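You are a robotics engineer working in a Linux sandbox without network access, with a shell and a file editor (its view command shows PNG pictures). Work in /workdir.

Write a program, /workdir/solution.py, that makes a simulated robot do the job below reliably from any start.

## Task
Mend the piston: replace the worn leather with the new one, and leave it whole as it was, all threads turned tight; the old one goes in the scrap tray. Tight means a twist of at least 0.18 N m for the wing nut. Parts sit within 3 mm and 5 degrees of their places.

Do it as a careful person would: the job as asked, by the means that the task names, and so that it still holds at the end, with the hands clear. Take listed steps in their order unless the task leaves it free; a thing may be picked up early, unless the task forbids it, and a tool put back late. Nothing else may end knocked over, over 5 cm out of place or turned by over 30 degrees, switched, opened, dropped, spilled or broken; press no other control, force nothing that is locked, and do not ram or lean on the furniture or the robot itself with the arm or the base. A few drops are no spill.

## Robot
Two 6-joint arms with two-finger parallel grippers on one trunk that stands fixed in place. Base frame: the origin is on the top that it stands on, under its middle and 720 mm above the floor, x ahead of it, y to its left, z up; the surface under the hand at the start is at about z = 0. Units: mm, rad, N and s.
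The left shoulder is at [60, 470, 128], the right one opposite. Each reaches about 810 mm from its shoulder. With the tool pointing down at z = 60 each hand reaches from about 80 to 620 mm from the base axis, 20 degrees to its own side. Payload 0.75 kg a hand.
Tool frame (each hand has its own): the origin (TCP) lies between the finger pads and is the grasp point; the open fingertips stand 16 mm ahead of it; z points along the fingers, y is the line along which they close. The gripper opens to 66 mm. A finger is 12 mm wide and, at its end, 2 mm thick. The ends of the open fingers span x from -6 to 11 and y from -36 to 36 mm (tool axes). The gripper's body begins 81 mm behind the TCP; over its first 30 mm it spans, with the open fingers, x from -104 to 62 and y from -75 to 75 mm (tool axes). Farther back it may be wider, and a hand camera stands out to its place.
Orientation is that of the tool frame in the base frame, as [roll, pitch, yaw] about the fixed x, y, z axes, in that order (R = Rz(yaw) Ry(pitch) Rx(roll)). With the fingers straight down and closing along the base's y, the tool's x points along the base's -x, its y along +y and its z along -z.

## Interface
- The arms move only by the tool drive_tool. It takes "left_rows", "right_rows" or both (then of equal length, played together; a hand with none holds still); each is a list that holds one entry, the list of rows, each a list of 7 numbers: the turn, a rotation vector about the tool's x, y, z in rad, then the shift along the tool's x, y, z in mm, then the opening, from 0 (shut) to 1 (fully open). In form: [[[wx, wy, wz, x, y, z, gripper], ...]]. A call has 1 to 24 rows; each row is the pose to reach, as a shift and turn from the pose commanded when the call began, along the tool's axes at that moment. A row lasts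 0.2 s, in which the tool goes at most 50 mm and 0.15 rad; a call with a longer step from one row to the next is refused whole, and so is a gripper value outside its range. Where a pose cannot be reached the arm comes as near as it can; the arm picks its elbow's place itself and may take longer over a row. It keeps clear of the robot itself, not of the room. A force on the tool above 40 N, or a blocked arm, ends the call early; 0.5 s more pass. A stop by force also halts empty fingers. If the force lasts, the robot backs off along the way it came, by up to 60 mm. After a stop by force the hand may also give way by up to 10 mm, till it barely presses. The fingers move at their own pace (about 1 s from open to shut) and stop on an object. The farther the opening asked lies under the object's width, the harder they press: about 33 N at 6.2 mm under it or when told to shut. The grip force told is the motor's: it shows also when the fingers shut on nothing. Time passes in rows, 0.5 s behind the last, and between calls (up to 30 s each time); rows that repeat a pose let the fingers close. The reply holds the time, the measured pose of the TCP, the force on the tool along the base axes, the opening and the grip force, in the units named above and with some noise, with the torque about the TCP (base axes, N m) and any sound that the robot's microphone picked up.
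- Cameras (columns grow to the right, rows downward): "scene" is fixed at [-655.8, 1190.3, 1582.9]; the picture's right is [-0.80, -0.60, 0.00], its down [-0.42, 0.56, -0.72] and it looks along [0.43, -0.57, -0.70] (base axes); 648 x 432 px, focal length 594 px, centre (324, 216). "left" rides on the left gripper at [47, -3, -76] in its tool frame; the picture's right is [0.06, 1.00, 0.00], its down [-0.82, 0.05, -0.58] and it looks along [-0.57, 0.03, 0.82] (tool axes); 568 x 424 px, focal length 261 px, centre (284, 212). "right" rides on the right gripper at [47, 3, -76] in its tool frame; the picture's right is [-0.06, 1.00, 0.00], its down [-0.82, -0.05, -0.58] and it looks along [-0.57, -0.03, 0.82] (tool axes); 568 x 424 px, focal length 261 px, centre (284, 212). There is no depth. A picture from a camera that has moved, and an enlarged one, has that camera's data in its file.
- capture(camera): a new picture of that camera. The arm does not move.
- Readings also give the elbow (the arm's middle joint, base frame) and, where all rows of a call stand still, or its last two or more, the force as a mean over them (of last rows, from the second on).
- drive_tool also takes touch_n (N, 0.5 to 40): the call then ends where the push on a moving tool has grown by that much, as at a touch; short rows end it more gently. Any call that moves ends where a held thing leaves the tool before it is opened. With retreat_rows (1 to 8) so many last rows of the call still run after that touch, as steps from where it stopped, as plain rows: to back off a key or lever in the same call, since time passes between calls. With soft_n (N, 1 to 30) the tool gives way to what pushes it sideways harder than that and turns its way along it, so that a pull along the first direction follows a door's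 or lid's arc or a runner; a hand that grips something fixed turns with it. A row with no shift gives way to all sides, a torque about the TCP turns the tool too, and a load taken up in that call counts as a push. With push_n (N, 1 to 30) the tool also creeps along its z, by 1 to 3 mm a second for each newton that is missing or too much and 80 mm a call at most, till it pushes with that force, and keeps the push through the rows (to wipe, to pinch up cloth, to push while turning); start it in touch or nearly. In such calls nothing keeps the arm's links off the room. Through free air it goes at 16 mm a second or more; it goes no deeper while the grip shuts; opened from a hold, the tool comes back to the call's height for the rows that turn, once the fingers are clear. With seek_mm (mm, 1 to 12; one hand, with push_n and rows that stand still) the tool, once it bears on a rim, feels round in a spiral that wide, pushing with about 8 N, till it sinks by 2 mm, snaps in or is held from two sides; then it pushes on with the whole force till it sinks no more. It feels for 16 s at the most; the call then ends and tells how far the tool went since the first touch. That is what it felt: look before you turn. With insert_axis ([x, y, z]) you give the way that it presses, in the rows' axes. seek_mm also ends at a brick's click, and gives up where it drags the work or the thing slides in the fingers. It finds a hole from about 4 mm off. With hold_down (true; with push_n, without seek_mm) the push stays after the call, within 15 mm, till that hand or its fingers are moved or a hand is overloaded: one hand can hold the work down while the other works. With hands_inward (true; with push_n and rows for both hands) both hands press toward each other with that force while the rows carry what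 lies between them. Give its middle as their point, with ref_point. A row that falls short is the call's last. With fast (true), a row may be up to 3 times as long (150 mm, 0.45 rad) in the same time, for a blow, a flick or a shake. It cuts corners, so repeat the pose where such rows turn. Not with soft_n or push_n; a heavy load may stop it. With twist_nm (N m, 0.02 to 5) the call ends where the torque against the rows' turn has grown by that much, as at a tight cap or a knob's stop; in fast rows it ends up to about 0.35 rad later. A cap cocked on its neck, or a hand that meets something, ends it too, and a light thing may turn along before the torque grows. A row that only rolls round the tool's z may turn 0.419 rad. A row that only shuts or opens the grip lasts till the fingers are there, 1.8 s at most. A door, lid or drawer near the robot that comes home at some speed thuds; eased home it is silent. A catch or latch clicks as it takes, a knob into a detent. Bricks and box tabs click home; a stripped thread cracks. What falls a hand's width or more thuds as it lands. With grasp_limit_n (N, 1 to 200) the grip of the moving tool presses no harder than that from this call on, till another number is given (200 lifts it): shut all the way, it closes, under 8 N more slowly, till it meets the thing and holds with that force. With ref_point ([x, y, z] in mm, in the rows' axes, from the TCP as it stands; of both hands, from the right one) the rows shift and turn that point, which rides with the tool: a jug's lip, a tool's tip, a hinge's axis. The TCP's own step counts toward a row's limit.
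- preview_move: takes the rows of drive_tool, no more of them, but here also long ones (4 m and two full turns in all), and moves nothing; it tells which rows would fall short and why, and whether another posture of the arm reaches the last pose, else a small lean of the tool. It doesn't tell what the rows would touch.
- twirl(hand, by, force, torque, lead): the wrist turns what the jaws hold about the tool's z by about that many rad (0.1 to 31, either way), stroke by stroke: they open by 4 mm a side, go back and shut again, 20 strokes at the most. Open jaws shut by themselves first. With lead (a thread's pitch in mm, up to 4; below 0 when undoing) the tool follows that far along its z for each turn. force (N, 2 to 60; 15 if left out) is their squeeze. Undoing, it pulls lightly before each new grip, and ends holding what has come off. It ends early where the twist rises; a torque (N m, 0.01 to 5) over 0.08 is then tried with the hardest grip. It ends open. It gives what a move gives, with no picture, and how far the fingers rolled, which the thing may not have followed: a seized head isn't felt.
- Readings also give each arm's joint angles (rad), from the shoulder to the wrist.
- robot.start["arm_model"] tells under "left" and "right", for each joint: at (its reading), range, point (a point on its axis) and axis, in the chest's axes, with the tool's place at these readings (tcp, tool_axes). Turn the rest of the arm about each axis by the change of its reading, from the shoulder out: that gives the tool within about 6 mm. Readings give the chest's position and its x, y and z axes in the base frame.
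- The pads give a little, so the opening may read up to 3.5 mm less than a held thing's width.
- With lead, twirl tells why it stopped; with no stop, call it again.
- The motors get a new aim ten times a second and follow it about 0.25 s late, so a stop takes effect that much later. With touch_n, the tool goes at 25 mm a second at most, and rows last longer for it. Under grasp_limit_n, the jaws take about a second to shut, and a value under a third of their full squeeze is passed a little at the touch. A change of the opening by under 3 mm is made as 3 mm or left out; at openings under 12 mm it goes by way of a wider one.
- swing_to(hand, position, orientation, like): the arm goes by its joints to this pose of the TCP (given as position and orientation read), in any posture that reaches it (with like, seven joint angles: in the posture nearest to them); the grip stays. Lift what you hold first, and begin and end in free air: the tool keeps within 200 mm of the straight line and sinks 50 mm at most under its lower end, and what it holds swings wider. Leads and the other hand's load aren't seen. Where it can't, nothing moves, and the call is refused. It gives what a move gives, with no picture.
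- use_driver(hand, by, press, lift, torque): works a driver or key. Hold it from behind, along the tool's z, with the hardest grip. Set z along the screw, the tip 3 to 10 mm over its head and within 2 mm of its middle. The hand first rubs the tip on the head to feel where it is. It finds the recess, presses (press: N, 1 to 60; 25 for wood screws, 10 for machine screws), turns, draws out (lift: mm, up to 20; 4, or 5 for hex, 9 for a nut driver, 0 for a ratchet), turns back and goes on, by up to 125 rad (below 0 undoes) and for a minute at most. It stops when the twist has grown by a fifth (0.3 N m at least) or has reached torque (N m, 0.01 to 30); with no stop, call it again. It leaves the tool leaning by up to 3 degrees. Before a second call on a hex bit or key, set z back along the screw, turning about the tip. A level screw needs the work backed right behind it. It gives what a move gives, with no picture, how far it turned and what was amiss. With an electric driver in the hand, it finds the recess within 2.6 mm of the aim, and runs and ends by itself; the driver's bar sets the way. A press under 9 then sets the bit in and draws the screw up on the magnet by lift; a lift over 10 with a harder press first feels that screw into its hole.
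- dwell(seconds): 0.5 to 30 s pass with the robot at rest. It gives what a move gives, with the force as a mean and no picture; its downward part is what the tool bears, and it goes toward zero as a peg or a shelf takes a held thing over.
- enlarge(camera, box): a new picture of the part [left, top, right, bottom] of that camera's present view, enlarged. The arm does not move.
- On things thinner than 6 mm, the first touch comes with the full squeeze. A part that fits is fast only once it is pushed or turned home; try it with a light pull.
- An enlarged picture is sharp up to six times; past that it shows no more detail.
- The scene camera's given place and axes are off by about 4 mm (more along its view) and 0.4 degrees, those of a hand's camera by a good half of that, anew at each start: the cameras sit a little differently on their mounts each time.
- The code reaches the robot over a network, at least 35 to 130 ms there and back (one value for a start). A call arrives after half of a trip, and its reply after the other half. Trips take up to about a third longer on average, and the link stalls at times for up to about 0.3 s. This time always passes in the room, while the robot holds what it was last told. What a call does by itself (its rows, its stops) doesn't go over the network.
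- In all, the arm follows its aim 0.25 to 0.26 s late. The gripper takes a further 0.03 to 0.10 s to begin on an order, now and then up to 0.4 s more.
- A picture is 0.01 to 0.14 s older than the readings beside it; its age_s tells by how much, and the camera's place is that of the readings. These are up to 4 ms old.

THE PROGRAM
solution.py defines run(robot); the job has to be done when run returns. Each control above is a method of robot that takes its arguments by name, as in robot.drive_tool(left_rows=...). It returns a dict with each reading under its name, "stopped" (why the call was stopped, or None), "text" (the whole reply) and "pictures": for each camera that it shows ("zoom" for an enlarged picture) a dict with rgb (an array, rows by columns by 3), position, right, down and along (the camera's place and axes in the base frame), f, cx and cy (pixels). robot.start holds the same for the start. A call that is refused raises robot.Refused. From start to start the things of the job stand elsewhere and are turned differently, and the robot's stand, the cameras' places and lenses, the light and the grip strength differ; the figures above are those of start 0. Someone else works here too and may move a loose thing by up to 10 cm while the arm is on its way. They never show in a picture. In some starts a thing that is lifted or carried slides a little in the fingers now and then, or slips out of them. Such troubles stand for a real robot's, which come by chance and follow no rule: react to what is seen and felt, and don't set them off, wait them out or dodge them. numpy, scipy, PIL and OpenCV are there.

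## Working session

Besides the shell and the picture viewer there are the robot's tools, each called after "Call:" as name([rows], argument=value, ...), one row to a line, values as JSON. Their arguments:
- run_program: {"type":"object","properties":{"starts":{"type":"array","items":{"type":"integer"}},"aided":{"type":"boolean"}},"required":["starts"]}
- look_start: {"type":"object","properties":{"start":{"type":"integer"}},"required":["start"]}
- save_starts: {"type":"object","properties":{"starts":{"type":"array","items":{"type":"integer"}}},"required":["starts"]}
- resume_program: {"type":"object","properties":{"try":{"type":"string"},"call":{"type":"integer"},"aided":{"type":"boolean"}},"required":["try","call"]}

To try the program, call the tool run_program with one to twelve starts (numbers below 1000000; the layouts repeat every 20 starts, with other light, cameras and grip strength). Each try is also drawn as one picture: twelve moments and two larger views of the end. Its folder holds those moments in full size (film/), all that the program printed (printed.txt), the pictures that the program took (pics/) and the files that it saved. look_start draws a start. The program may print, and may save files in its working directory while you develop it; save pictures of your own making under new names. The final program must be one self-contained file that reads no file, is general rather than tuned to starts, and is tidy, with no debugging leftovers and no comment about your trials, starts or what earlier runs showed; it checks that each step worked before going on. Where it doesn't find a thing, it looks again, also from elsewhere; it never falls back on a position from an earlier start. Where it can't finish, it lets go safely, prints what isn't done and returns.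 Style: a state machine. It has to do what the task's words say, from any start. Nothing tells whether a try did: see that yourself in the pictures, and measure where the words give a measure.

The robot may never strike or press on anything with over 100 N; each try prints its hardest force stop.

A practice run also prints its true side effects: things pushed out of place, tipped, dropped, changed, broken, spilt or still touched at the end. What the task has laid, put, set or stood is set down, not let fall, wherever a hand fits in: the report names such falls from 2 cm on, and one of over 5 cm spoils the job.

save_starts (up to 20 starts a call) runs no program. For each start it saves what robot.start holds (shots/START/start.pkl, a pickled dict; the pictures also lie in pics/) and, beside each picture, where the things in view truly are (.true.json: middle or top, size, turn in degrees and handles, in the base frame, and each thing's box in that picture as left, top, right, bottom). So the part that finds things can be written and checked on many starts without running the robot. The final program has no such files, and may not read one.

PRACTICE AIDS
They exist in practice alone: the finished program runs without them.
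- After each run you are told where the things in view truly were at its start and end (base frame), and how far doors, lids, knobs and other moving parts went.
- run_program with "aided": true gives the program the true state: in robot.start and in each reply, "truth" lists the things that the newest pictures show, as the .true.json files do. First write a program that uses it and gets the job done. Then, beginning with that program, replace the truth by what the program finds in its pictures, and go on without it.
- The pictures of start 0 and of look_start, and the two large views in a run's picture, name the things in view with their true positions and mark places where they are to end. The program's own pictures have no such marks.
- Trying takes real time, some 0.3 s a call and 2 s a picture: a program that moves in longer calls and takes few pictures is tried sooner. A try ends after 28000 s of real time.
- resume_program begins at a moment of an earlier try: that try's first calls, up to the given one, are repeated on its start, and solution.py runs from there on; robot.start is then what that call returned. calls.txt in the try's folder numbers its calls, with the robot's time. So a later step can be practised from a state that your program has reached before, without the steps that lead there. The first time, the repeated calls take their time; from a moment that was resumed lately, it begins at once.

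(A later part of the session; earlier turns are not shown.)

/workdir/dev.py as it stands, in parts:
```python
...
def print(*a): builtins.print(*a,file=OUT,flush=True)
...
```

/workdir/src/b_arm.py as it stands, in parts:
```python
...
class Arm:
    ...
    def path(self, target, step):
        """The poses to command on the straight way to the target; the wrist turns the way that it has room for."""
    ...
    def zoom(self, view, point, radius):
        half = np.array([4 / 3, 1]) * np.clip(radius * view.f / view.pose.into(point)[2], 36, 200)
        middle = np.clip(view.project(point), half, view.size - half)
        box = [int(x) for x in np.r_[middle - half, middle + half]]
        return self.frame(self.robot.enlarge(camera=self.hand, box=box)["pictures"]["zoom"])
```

Call:
run_program(starts=[110,111,112,113,114,115,116,117,118,119])

```text
start 110: the program ran to its end; ended at 957 s after 706 calls; force stops 0; side effects: none; picture: runs/035_start110/film.png
truly, at the start (base frame, mm): clamped piston rod middle [219.0, -37.0, 59.0], turned -69.0 degrees; new leather middle [344.0, -200.0, 17.0], turned 49.0 degrees; brass follower middle [220.0, -37.0, 89.0], turned -69.0 degrees; wing nut middle [219.0, -37.0, 115.0], turned -69.0 degrees; worn leather middle [220.0, -37.0, 79.0], turned -69.0 degrees; plunger scrap top [261.0, 138.0, 4.0], turned -96.0 degrees; spares board middle [320.0, -228.0, 15.0], turned -90.0 degrees; scrap tray middle [261.0, 138.0, 14.0], turned -96.0 degrees; piston leaflet middle [555.0, -28.0, 133.0], turned -88.0 degrees
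truly, at the end (base frame, mm): clamped piston rod middle [219.0, -36.0, 59.0], turned -69.0 degrees; new leather middle [219.0, -36.0, 79.0], turned 45.0 degrees; brass follower middle [219.0, -36.0, 89.0], turned -73.0 degrees; wing nut middle [219.0, -36.0, 115.0], turned 131.0 degrees; worn leather middle [264.0, 140.0, 13.0], turned -55.0 degrees; plunger scrap top [261.0, 138.0, 4.0], turned -96.0 degrees; spares board middle [320.0, -228.0, 15.0], turned -90.0 degrees; scrap tray middle [261.0, 138.0, 14.0], turned -96.0 degrees
Trying to set the wing nut on the rod: the wing nut has moved.
The piston is mended; the wing nut took 0.75 N m.

start 111: the program ran to its end; ended at 991 s after 750 calls; force stops 0; side effects: none; picture: runs/035_start111/film.png
truly, at the start (base frame, mm): clamped piston rod middle [280.0, -13.0, 59.0], turned -92.0 degrees; new leather middle [190.0, -187.0, 17.0], turned 93.0 degrees; brass follower middle [280.0, -13.0, 89.0], turned -93.0 degrees; wing nut middle [280.0, -13.0, 115.0], turned -92.0 degrees; worn leather middle [280.0, -13.0, 79.0], turned -93.0 degrees; plunger scrap top [156.0, 157.0, 4.0], turned -100.0 degrees; piston leaflet middle [460.0, -20.0, 133.0], turned -88.0 degrees; spares board middle [204.0, -209.0, 15.0], turned -92.0 degrees; scrap tray middle [156.0, 157.0, 14.0], turned -100.0 degrees
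truly, at the end (base frame, mm): clamped piston rod middle [280.0, -13.0, 59.0], turned -93.0 degrees; new leather middle [280.0, -12.0, 79.0], turned 101.0 degrees; brass follower middle [279.0, -12.0, 89.0], turned -94.0 degrees; wing nut middle [280.0, -13.0, 115.0], turned 135.0 degrees; worn leather middle [164.0, 156.0, 13.0], turned -94.0 degrees; plunger scrap top [156.0, 157.0, 4.0], turned -100.0 degrees; spares board middle [204.0, -209.0, 15.0], turned -92.0 degrees; scrap tray middle [156.0, 157.0, 14.0], turned -100.0 degrees; piston leaflet middle [460.0, -20.0, 133.0], turned -88.0 degrees; white collecting cup middle [515.0, 445.0, 25.0], turned -90.0 degrees
truly, parts that move: mailer right outer wall turns from 90 (shut) to 0 (open) degrees: 0 at the start, 0 to 0 on the way, 0 at the end
Trying to set the wing nut on the rod: the wing nut is not seen in the fingers.
The piston is mended; the wing nut took 0.79 N m.

start 112: the program ran to its end; ended at 899 s after 673 calls; force stops 0; side effects: none; picture: runs/035_start112/film.png
truly, at the start (base frame, mm): clamped piston rod middle [242.0, -36.0, 59.0], turned -113.0 degrees; new leather middle [227.0, -190.0, 17.0], turned -73.0 degrees; brass follower middle [242.0, -36.0, 89.0], turned -113.0 degrees; wing nut middle [242.0, -36.0, 115.0], turned -113.0 degrees; worn leather middle [242.0, -36.0, 79.0], turned -113.0 degrees; plunger scrap top [196.0, 160.0, 4.0], turned -86.0 degrees; piston leaflet middle [468.0, -51.0, 133.0], turned -88.0 degrees; spares board middle [218.0, -225.0, 15.0], turned -90.0 degrees; scrap tray middle [196.0, 160.0, 14.0], turned -86.0 degrees
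truly, at the end (base frame, mm): clamped piston rod middle [242.0, -36.0, 59.0], turned -113.0 degrees; new leather middle [242.0, -36.0, 79.0], turned -78.0 degrees; brass follower middle [242.0, -36.0, 89.0], turned -115.0 degrees; wing nut middle [242.0, -36.0, 115.0], turned 131.0 degrees; worn leather middle [201.0, 160.0, 13.0], turned -108.0 degrees; plunger scrap top [196.0, 160.0, 4.0], turned -86.0 degrees; spares board middle [218.0, -225.0, 15.0], turned -90.0 degrees; scrap tray middle [196.0, 160.0, 14.0], turned -86.0 degrees; piston leaflet middle [468.0, -51.0, 133.0], turned -88.0 degrees
truly, parts that move: mailer right outer wall turns from 90 (shut) to 0 (open) degrees: 0 at the start, 0 to 0 on the way, 0 at the end
The piston is mended; the wing nut took 0.54 N m.

start 113: the program ran to its end; ended at 893 s after 657 calls; force stops 0; side effects: none; picture: runs/035_start113/film.png
truly, at the start (base frame, mm): clamped piston rod middle [274.0, -43.0, 59.0], turned -73.0 degrees; new leather middle [165.0, -199.0, 17.0], turned -83.0 degrees; brass follower middle [274.0, -43.0, 89.0], turned -73.0 degrees; wing nut middle [274.0, -43.0, 115.0], turned -73.0 degrees; worn leather middle [274.0, -43.0, 79.0], turned -73.0 degrees; plunger scrap top [204.0, 130.0, 4.0], turned -99.0 degrees; piston leaflet middle [466.0, -24.0, 133.0], turned -89.0 degrees; scrap tray middle [204.0, 130.0, 14.0], turned -99.0 degrees; spares board middle [197.0, -225.0, 15.0], turned -89.0 degrees
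truly, at the end (base frame, mm): clamped piston rod middle [274.0, -43.0, 59.0], turned -73.0 degrees; new leather middle [275.0, -42.0, 79.0], turned -82.0 degrees; brass follower middle [274.0, -43.0, 89.0], turned -68.0 degrees; wing nut middle [274.0, -43.0, 115.0], turned 159.0 degrees; worn leather middle [208.0, 133.0, 13.0], turned -73.0 degrees; plunger scrap top [204.0, 130.0, 4.0], turned -99.0 degrees; spares board middle [197.0, -225.0, 15.0], turned -89.0 degrees; scrap tray middle [204.0, 130.0, 14.0], turned -99.0 degrees; piston leaflet middle [466.0, -24.0, 133.0], turned -89.0 degrees
truly, parts that move: mailer right outer wall turns from 90 (shut) to 0 (open) degrees: 0 at the start, 0 to 0 on the way, 0 at the end; mailer right inner wall turns from 90 (shut) to 0 (open) degrees: 0 at the start, 0 to 0 on the way, 0 at the end; mailer left outer wall turns from 90 (shut) to 0 (open) degrees: 0 at the start, 0 to 0 on the way, 0 at the end
The piston is mended; the wing nut took 0.51 N m.

start 114: the program ran to its end; ended at 918 s after 655 calls; force stops 0; side effects: none; picture: runs/035_start114/film.png
truly, at the start (base frame, mm): clamped piston rod middle [203.0, -39.0, 59.0], turned -110.0 degrees; new leather middle [184.0, -182.0, 17.0], turned -137.0 degrees; brass follower middle [203.0, -39.0, 89.0], turned -110.0 degrees; wing nut middle [203.0, -39.0, 115.0], turned -110.0 degrees; worn leather middle [203.0, -39.0, 79.0], turned -110.0 degrees; plunger scrap top [195.0, 127.0, 4.0], turned -89.0 degrees; piston leaflet middle [425.0, -5.0, 133.0], turned -89.0 degrees; scrap tray middle [195.0, 127.0, 14.0], turned -89.0 degrees; spares board middle [184.0, -228.0, 15.0], turned -88.0 degrees
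truly, at the end (base frame, mm): clamped piston rod middle [203.0, -39.0, 59.0], turned -110.0 degrees; new leather middle [203.0, -38.0, 79.0], turned -136.0 degrees; brass follower middle [202.0, -38.0, 89.0], turned -113.0 degrees; wing nut middle [203.0, -39.0, 115.0], turned 133.0 degrees; worn leather middle [204.0, 129.0, 13.0], turned -103.0 degrees; plunger scrap top [195.0, 127.0, 4.0], turned -89.0 degrees; spares board middle [184.0, -227.0, 15.0], turned -88.0 degrees; scrap tray middle [195.0, 127.0, 14.0], turned -89.0 degrees; piston leaflet middle [425.0, -5.0, 133.0], turned -89.0 degrees
truly, parts that move: mailer right inner wall turns from 90 (shut) to 0 (open) degrees: 0 at the start, 0 to 0 on the way, 0 at the end; mailer right outer wall turns from 90 (shut) to 0 (open) degrees: 0 at the start, 0 to 0 on the way, 0 at the end
The piston is mended; the wing nut took 0.63 N m.

start 115: the program ran to its end; ended at 873 s after 658 calls; force stops 0; side effects: none; picture: runs/035_start115/film.png
truly, at the start (base frame, mm): clamped piston rod middle [191.0, -27.0, 59.0], turned -92.0 degrees; new leather middle [124.0, -180.0, 17.0], turned 168.0 degrees; brass follower middle [191.0, -27.0, 89.0], turned -92.0 degrees; wing nut middle [191.0, -27.0, 115.0], turned -92.0 degrees; worn leather middle [191.0, -27.0, 79.0], turned -92.0 degrees; plunger scrap top [125.0, 140.0, 4.0], turned -96.0 degrees; piston leaflet middle [371.0, -47.0, 133.0], turned -91.0 degrees; scrap tray middle [125.0, 140.0, 14.0], turned -96.0 degrees; spares board middle [105.0, -208.0, 15.0], turned -88.0 degrees; white collecting cup middle [415.0, 445.0, 25.0], turned -90.0 degrees
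truly, at the end (base frame, mm): clamped piston rod middle [190.0, -27.0, 59.0], turned -92.0 degrees; new leather middle [190.0, -26.0, 79.0], turned 164.0 degrees; brass follower middle [190.0, -27.0, 89.0], turned -86.0 degrees; wing nut middle [190.0, -27.0, 115.0], turned 146.0 degrees; worn leather middle [121.0, 137.0, 13.0], turned -97.0 degrees; plunger scrap top [125.0, 140.0, 4.0], turned -96.0 degrees; spares board middle [105.0, -208.0, 15.0], turned -88.0 degrees; scrap tray middle [125.0, 140.0, 14.0], turned -96.0 degrees; piston leaflet middle [371.0, -47.0, 133.0], turned -91.0 degrees; white collecting cup middle [415.0, 445.0, 25.0], turned -90.0 degrees
The piston is mended; the wing nut took 0.51 N m.

start 116: the program ran to its end; ended at 887 s after 670 calls; force stops 0; side effects: none; picture: runs/035_start116/film.png
truly, at the start (base frame, mm): clamped piston rod middle [218.0, -48.0, 59.0], turned -97.0 degrees; new leather middle [306.0, -217.0, 17.0], turned 22.0 degrees; brass follower middle [218.0, -48.0, 89.0], turned -97.0 degrees; wing nut middle [218.0, -48.0, 115.0], turned -97.0 degrees; worn leather middle [218.0, -48.0, 79.0], turned -97.0 degrees; plunger scrap top [240.0, 196.0, 4.0], turned -94.0 degrees; spares board middle [291.0, -224.0, 15.0], turned -92.0 degrees; scrap tray middle [240.0, 196.0, 14.0], turned -94.0 degrees; piston leaflet middle [536.0, 1.0, 133.0], turned -88.0 degrees
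truly, at the end (base frame, mm): clamped piston rod middle [218.0, -48.0, 59.0], turned -97.0 degrees; new leather middle [217.0, -47.0, 79.0], turned 17.0 degrees; brass follower middle [218.0, -48.0, 89.0], turned -114.0 degrees; wing nut middle [218.0, -48.0, 115.0], turned 144.0 degrees; worn leather middle [242.0, 197.0, 13.0], turned -80.0 degrees; plunger scrap top [240.0, 196.0, 4.0], turned -94.0 degrees; scrap tray middle [240.0, 196.0, 14.0], turned -94.0 degrees; spares board middle [291.0, -224.0, 15.0], turned -92.0 degrees
The piston is mended; the wing nut took 0.87 N m.

start 117: the program ran to its end; ended at 969 s after 687 calls; force stops 0; side effects: none; picture: runs/035_start117/film.png
truly, at the start (base frame, mm): clamped piston rod middle [246.0, -20.0, 59.0], turned -69.0 degrees; new leather middle [219.0, -194.0, 17.0], turned -139.0 degrees; brass follower middle [246.0, -20.0, 89.0], turned -69.0 degrees; wing nut middle [246.0, -20.0, 115.0], turned -69.0 degrees; worn leather middle [246.0, -20.0, 79.0], turned -69.0 degrees; plunger scrap top [149.0, 180.0, 4.0], turned -73.0 degrees; piston leaflet middle [457.0, -33.0, 133.0], turned -89.0 degrees; spares board middle [170.0, -221.0, 15.0], turned -100.0 degrees; scrap tray middle [149.0, 180.0, 14.0], turned -73.0 degrees; white collecting cup middle [515.0, 445.0, 25.0], turned -90.0 degrees
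truly, at the end (base frame, mm): clamped piston rod middle [246.0, -19.0, 59.0], turned -69.0 degrees; new leather middle [246.0, -19.0, 79.0], turned -134.0 degrees; brass follower middle [246.0, -19.0, 89.0], turned -65.0 degrees; wing nut middle [246.0, -19.0, 115.0], turned 129.0 degrees; worn leather middle [145.0, 179.0, 13.0], turned -75.0 degrees; plunger scrap top [149.0, 180.0, 4.0], turned -73.0 degrees; spares board middle [170.0, -221.0, 15.0], turned -100.0 degrees; scrap tray middle [149.0, 180.0, 14.0], turned -73.0 degrees; piston leaflet middle [457.0, -33.0, 133.0], turned -89.0 degrees; white collecting cup middle [515.0, 445.0, 25.0], turned -90.0 degrees
truly, parts that move: mailer right inner wall turns from 90 (shut) to 0 (open) degrees: 0 at the start, 0 to 0 on the way, 0 at the end; mailer right outer wall turns from 90 (shut) to 0 (open) degrees: 0 at the start, 0 to 0 on the way, 0 at the end; mailer left outer wall turns from 90 (shut) to 0 (open) degrees: 0 at the start, 0 to 0 on the way, 0 at the end; mailer left inner wall turns from 90 (shut) to 0 (open) degrees: 0 at the start, 0 to 0 on the way, 0 at the end
The piston is mended; the wing nut took 0.44 N m.

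start 118: the program ran to its end; ended at 896 s after 645 calls; force stops 0; side effects: none; picture: runs/035_start118/film.png
truly, at the start (base frame, mm): clamped piston rod middle [188.0, -34.0, 59.0], turned -72.0 degrees; new leather middle [270.0, -185.0, 17.0], turned 91.0 degrees; brass follower middle [188.0, -34.0, 89.0], turned -72.0 degrees; wing nut middle [188.0, -34.0, 115.0], turned -72.0 degrees; worn leather middle [188.0, -34.0, 79.0], turned -72.0 degrees; plunger scrap top [262.0, 158.0, 4.0], turned -127.0 degrees; spares board middle [284.0, -219.0, 15.0], turned -93.0 degrees; scrap tray middle [262.0, 158.0, 14.0], turned -127.0 degrees; piston leaflet middle [554.0, 4.0, 133.0], turned -86.0 degrees
truly, at the end (base frame, mm): clamped piston rod middle [188.0, -34.0, 59.0], turned -72.0 degrees; new leather middle [189.0, -34.0, 79.0], turned 92.0 degrees; brass follower middle [189.0, -34.0, 89.0], turned -70.0 degrees; wing nut middle [188.0, -34.0, 115.0], turned 156.0 degrees; worn leather middle [258.0, 156.0, 13.0], turned -55.0 degrees; plunger scrap top [262.0, 158.0, 4.0], turned -127.0 degrees; spares board middle [285.0, -219.0, 15.0], turned -93.0 degrees; scrap tray middle [262.0, 158.0, 14.0], turned -127.0 degrees
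The piston is mended; the wing nut took 0.50 N m.

start 119: the program ran to its end; ended at 906 s after 692 calls; force stops 0; side effects: none; picture: runs/035_start119/film.png
truly, at the start (base frame, mm): clamped piston rod middle [279.0, -37.0, 59.0], turned -90.0 degrees; new leather middle [184.0, -184.0, 17.0], turned 26.0 degrees; brass follower middle [279.0, -37.0, 89.0], turned -90.0 degrees; wing nut middle [279.0, -37.0, 115.0], turned -90.0 degrees; worn leather middle [279.0, -37.0, 79.0], turned -90.0 degrees; plunger scrap top [162.0, 184.0, 4.0], turned -75.0 degrees; piston leaflet middle [454.0, -18.0, 133.0], turned -91.0 degrees; spares board middle [179.0, -224.0, 15.0], turned -99.0 degrees; scrap tray middle [162.0, 184.0, 14.0], turned -75.0 degrees
truly, at the end (base frame, mm): clamped piston rod middle [279.0, -37.0, 59.0], turned -90.0 degrees; new leather middle [279.0, -36.0, 79.0], turned 25.0 degrees; brass follower middle [278.0, -36.0, 89.0], turned -90.0 degrees; wing nut middle [279.0, -37.0, 115.0], turned 118.0 degrees; worn leather middle [167.0, 182.0, 13.0], turned -93.0 degrees; plunger scrap top [162.0, 184.0, 4.0], turned -75.0 degrees; spares board middle [179.0, -224.0, 15.0], turned -99.0 degrees; scrap tray middle [162.0, 184.0, 14.0], turned -75.0 degrees; piston leaflet middle [454.0, -18.0, 133.0], turned -91.0 degrees
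truly, parts that move: mailer right inner wall turns from 90 (shut) to 0 (open) degrees: 0 at the start, 0 to 0 on the way, 0 at the end
The piston is mended; the wing nut took 0.94 N m.
```

```bash
cd /workdir && ls runs/035_start111/pics | tail -12; python - <<'EOF'
import glob,cv2,numpy as np
tiles=[[],[]]
for s in range(110,120):
    z=sorted(glob.glob(f'runs/035_start{s}/pics/*zoom.png'))
    for row,f in zip(tiles,(z[-2],z[-1])):
        im=cv2.resize(cv2.imread(f),(256,192)); cv2.putText(im,str(s),(4,18),0,0.6,(0,255,255),2); row.append(im)
cv2.imwrite('ends_035.png',np.vstack([np.hstack(r[i:i+5]) for r in tiles for i in (0,5)]))
EOF
awk '{print $1,$2,$4}' runs/035_start111/calls.txt | grep -vE "drive_tool" | awk '$2>560 && $2<800' | tr '\n' ';' | cut -c1-2500
```

```text
794_zoom.json
794_zoom.png
795_right.json
795_right.png
796_zoom.json
796_zoom.png
802_left.json
802_left.png
806_left.json
806_left.png
807_zoom.json
807_zoom.png
472 561.5 capture;473 562.2 enlarge;474 562.4 capture;475 562.7 enlarge;476 562.9 preview_move;482 570.4 capture;483 571.5 enlarge;484 571.7 preview_move;487 574.4 capture;488 574.5 enlarge;504 594.1 capture;505 594.8 capture;506 595.0 enlarge;507 595.2 capture;508 595.6 enlarge;514 603.4 capture;515 604.0 preview_move;537 631.3 capture;538 632.0 enlarge;540 633.4 capture;541 634.2 enlarge;542 634.4 capture;543 634.7 enlarge;544 634.9 preview_move;549 641.0 capture;550 642.1 enlarge;551 642.4 preview_move;554 645.2 capture;555 645.4 enlarge;569 662.1 capture;570 662.6 capture;571 662.8 enlarge;584 677.3 capture;585 677.5 enlarge;594 687.9 capture;595 688.6 enlarge;596 688.8 capture;597 689.1 enlarge;599 690.5 capture;600 691.3 enlarge;601 691.4 capture;602 691.7 enlarge;604 693.1 capture;605 693.9 enlarge;607 696.3 capture;608 697.0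 enlarge;
```

View /workdir/ends_035.png

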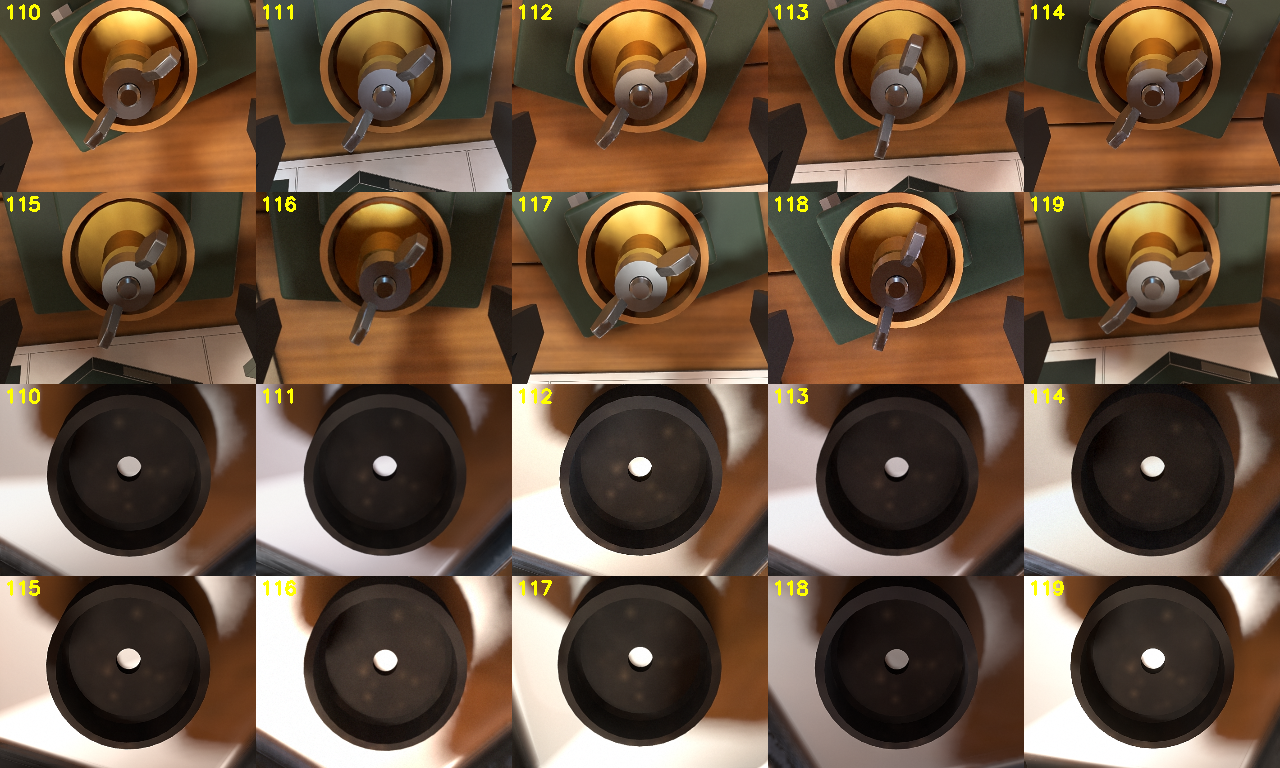

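```bash
cd /workdir && python - <<'EOF'
import glob,cv2,numpy as np,os,re
def pics(s):
    L=[l.split() for l in open(f'runs/035_start{s}/calls.txt')]
    calls=[(int(l[0]),float(l[1])) for l in L if len(l)>3 and l[3] in('capture','enlarge')]
    F=sorted(glob.glob(f'runs/035_start{s}/pics/*.png'),key=lambda f:int(os.path.basename(f).split('_')[0]))
    return calls,F
for s in (110,111):
    c,F=pics(s); print(s,len(c),len(F),[os.path.basename(f) for f in F[:6]])
    print([os.path.basename(f)[:-4] for f in F if 480<int(os.path.basename(f).split('_')[0])<620])
EOF
```

```text
110 152 155 ['000_scene.png', '000_left.png', '000_right.png', '004_left.png', '005_left.png', '008_right.png']
['482_right', '483_zoom', '484_right', '485_zoom', '492_right', '493_zoom', '497_right', '498_zoom', '508_right', '509_zoom', '512_right', '513_zoom', '514_right', '515_zoom', '522_right', '523_zoom', '526_right', '527_zoom', '528_zoom', '529_zoom', '530_zoom', '531_zoom', '532_zoom', '536_right', '537_zoom', '541_right', '542_zoom', '557_right', '558_right', '559_zoom', '570_right', '571_zoom', '584_right', '585_zoom', '586_right', '587_zoom', '589_right', '590_zoom', '591_right', '592_zoom', '594_right', '595_zoom', '597_right', '598_zoom']
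111 158 161 ['000_scene.png', '000_left.png', '000_right.png', '004_left.png', '005_left.png', '008_right.png']
['482_right', '483_right', '484_zoom', '496_right', '497_zoom', '515_right', '516_zoom', '517_right', '518_zoom', '520_right', '521_zoom', '522_right', '523_zoom', '530_right', '531_zoom', '535_right', '536_zoom', '553_right', '554_right', '555_zoom', '556_right', '557_zoom', '563_right', '587_right', '588_zoom', '590_right', '591_zoom', '592_right', '593_zoom', '600_right', '601_zoom', '605_right', '606_zoom']
```

```bash
cd /workdir && python - <<'EOF'
import cv2,numpy as np
rows=[]
for s,names in ((110,['522_right','523_zoom','526_right','536_right','537_zoom']),(111,['535_right','536_zoom','554_right','555_zoom','557_zoom'])):
    r=[]
    for n in names:
        im=cv2.resize(cv2.imread(f'runs/035_start{s}/pics/{n}.png'),(300,225)); cv2.putText(im,f'{s} {n}',(4,18),0,0.55,(0,255,255),2); r.append(im)
    rows.append(np.hstack(r))
cv2.imwrite('retries_035.png',np.vstack(rows))
EOF
```

```text
(no output)
```

View /workdir/retries_035.png

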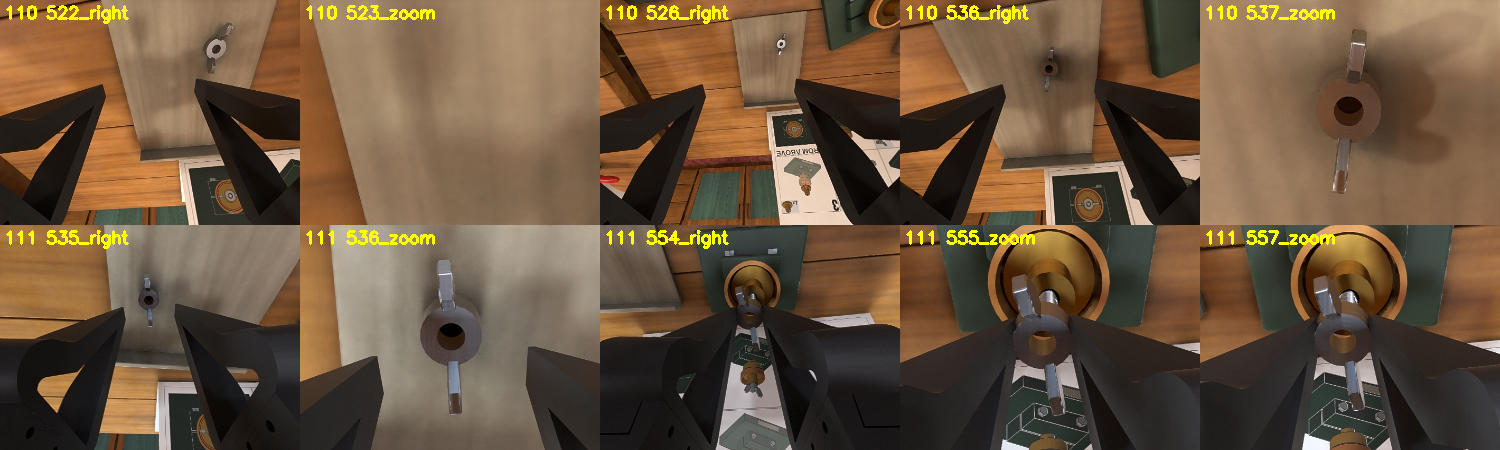

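```bash
cd /workdir && cmp solution.py runs/035_start119/solution.py && echo same; grep -nE "note\(|truth|open\(|pickle|sleep|import |print\(" solution.py; grep -nE "#" solution.py | cut -c1-130 | head -40
```

```text
same
8:from collections import Counter
9:from contextlib import suppress
10:from dataclasses import dataclass
11:from enum import Enum
12:from itertools import chain
14:import cv2
15:import numpy as np
16:from scipy.spatial.transform import Rotation as Rot
1387:                print(f"Trying to {state.value}: {mishap}.")
1393:            print("Not done:", "; ".join(s.value for s in list(State)[list(State).index(state):]))
1395:            print(f"The piston is mended; the wing nut took {self.torque:.2f} N m.")
18:# Geometry
89:# Pictures, and the models that are fitted to them
249:# The parts' shapes. The origin is the middle of the underside; for the rod, that of the stand's plate.
364:    green = 0.75 * yellow - red     # much the same in light and shade
426:# The arms
652:# The job
660:    seat: float     # the height of its underside on the rod
661:    grip: float     # the height of the TCP over its underside
662:    width: float    # what the fingers read when they hold it
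663:    gape: float     # the opening with which they come and go
664:    squeeze: float  # the limit of the grip's force
665:    rests: tuple    # the tilts about its y, and the turns about its axis, at which it may lie after a fall
700:TIP = 118.0             # the height of the rod's end
701:LOOSE = 111.0           # the height at which the nut lies on the first turn of the thread
702:WRIST = (0, 0, -200)    # where the wrist bends, in the tool's frame
703:WRIST_REACH = 595.0     # how far from the shoulder it may go
704:ROLL_END = 2.85         # the wrist's range, either way
705:FORK_PLAY = 0.92        # how far the fork turns before it bears on the wings
706:TIGHT = 0.4             # N m as read, with a margin for the wrist's friction over the 0.18 asked for
707:BOX_FOUND = 1.0         # the least score of a box's outline
708:PART_FOUND = 0.7        # the least share of a part's edges that has to be seen
709:PART_ON_ROD = 0.82      # the same on the rod, whose own edges lend some
710:LEAFLET = 135           # how far beyond the board's middle the leaflet's easel may begin
711:LEAN = 0.6              # how far the hand leans at most, to right a part that has fallen
712:TRIES = 8               # how often a state may be entered
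730:    # Getting about
818:    # Looking
1026:    # Handling
1205:    # The states; each returns the next
```

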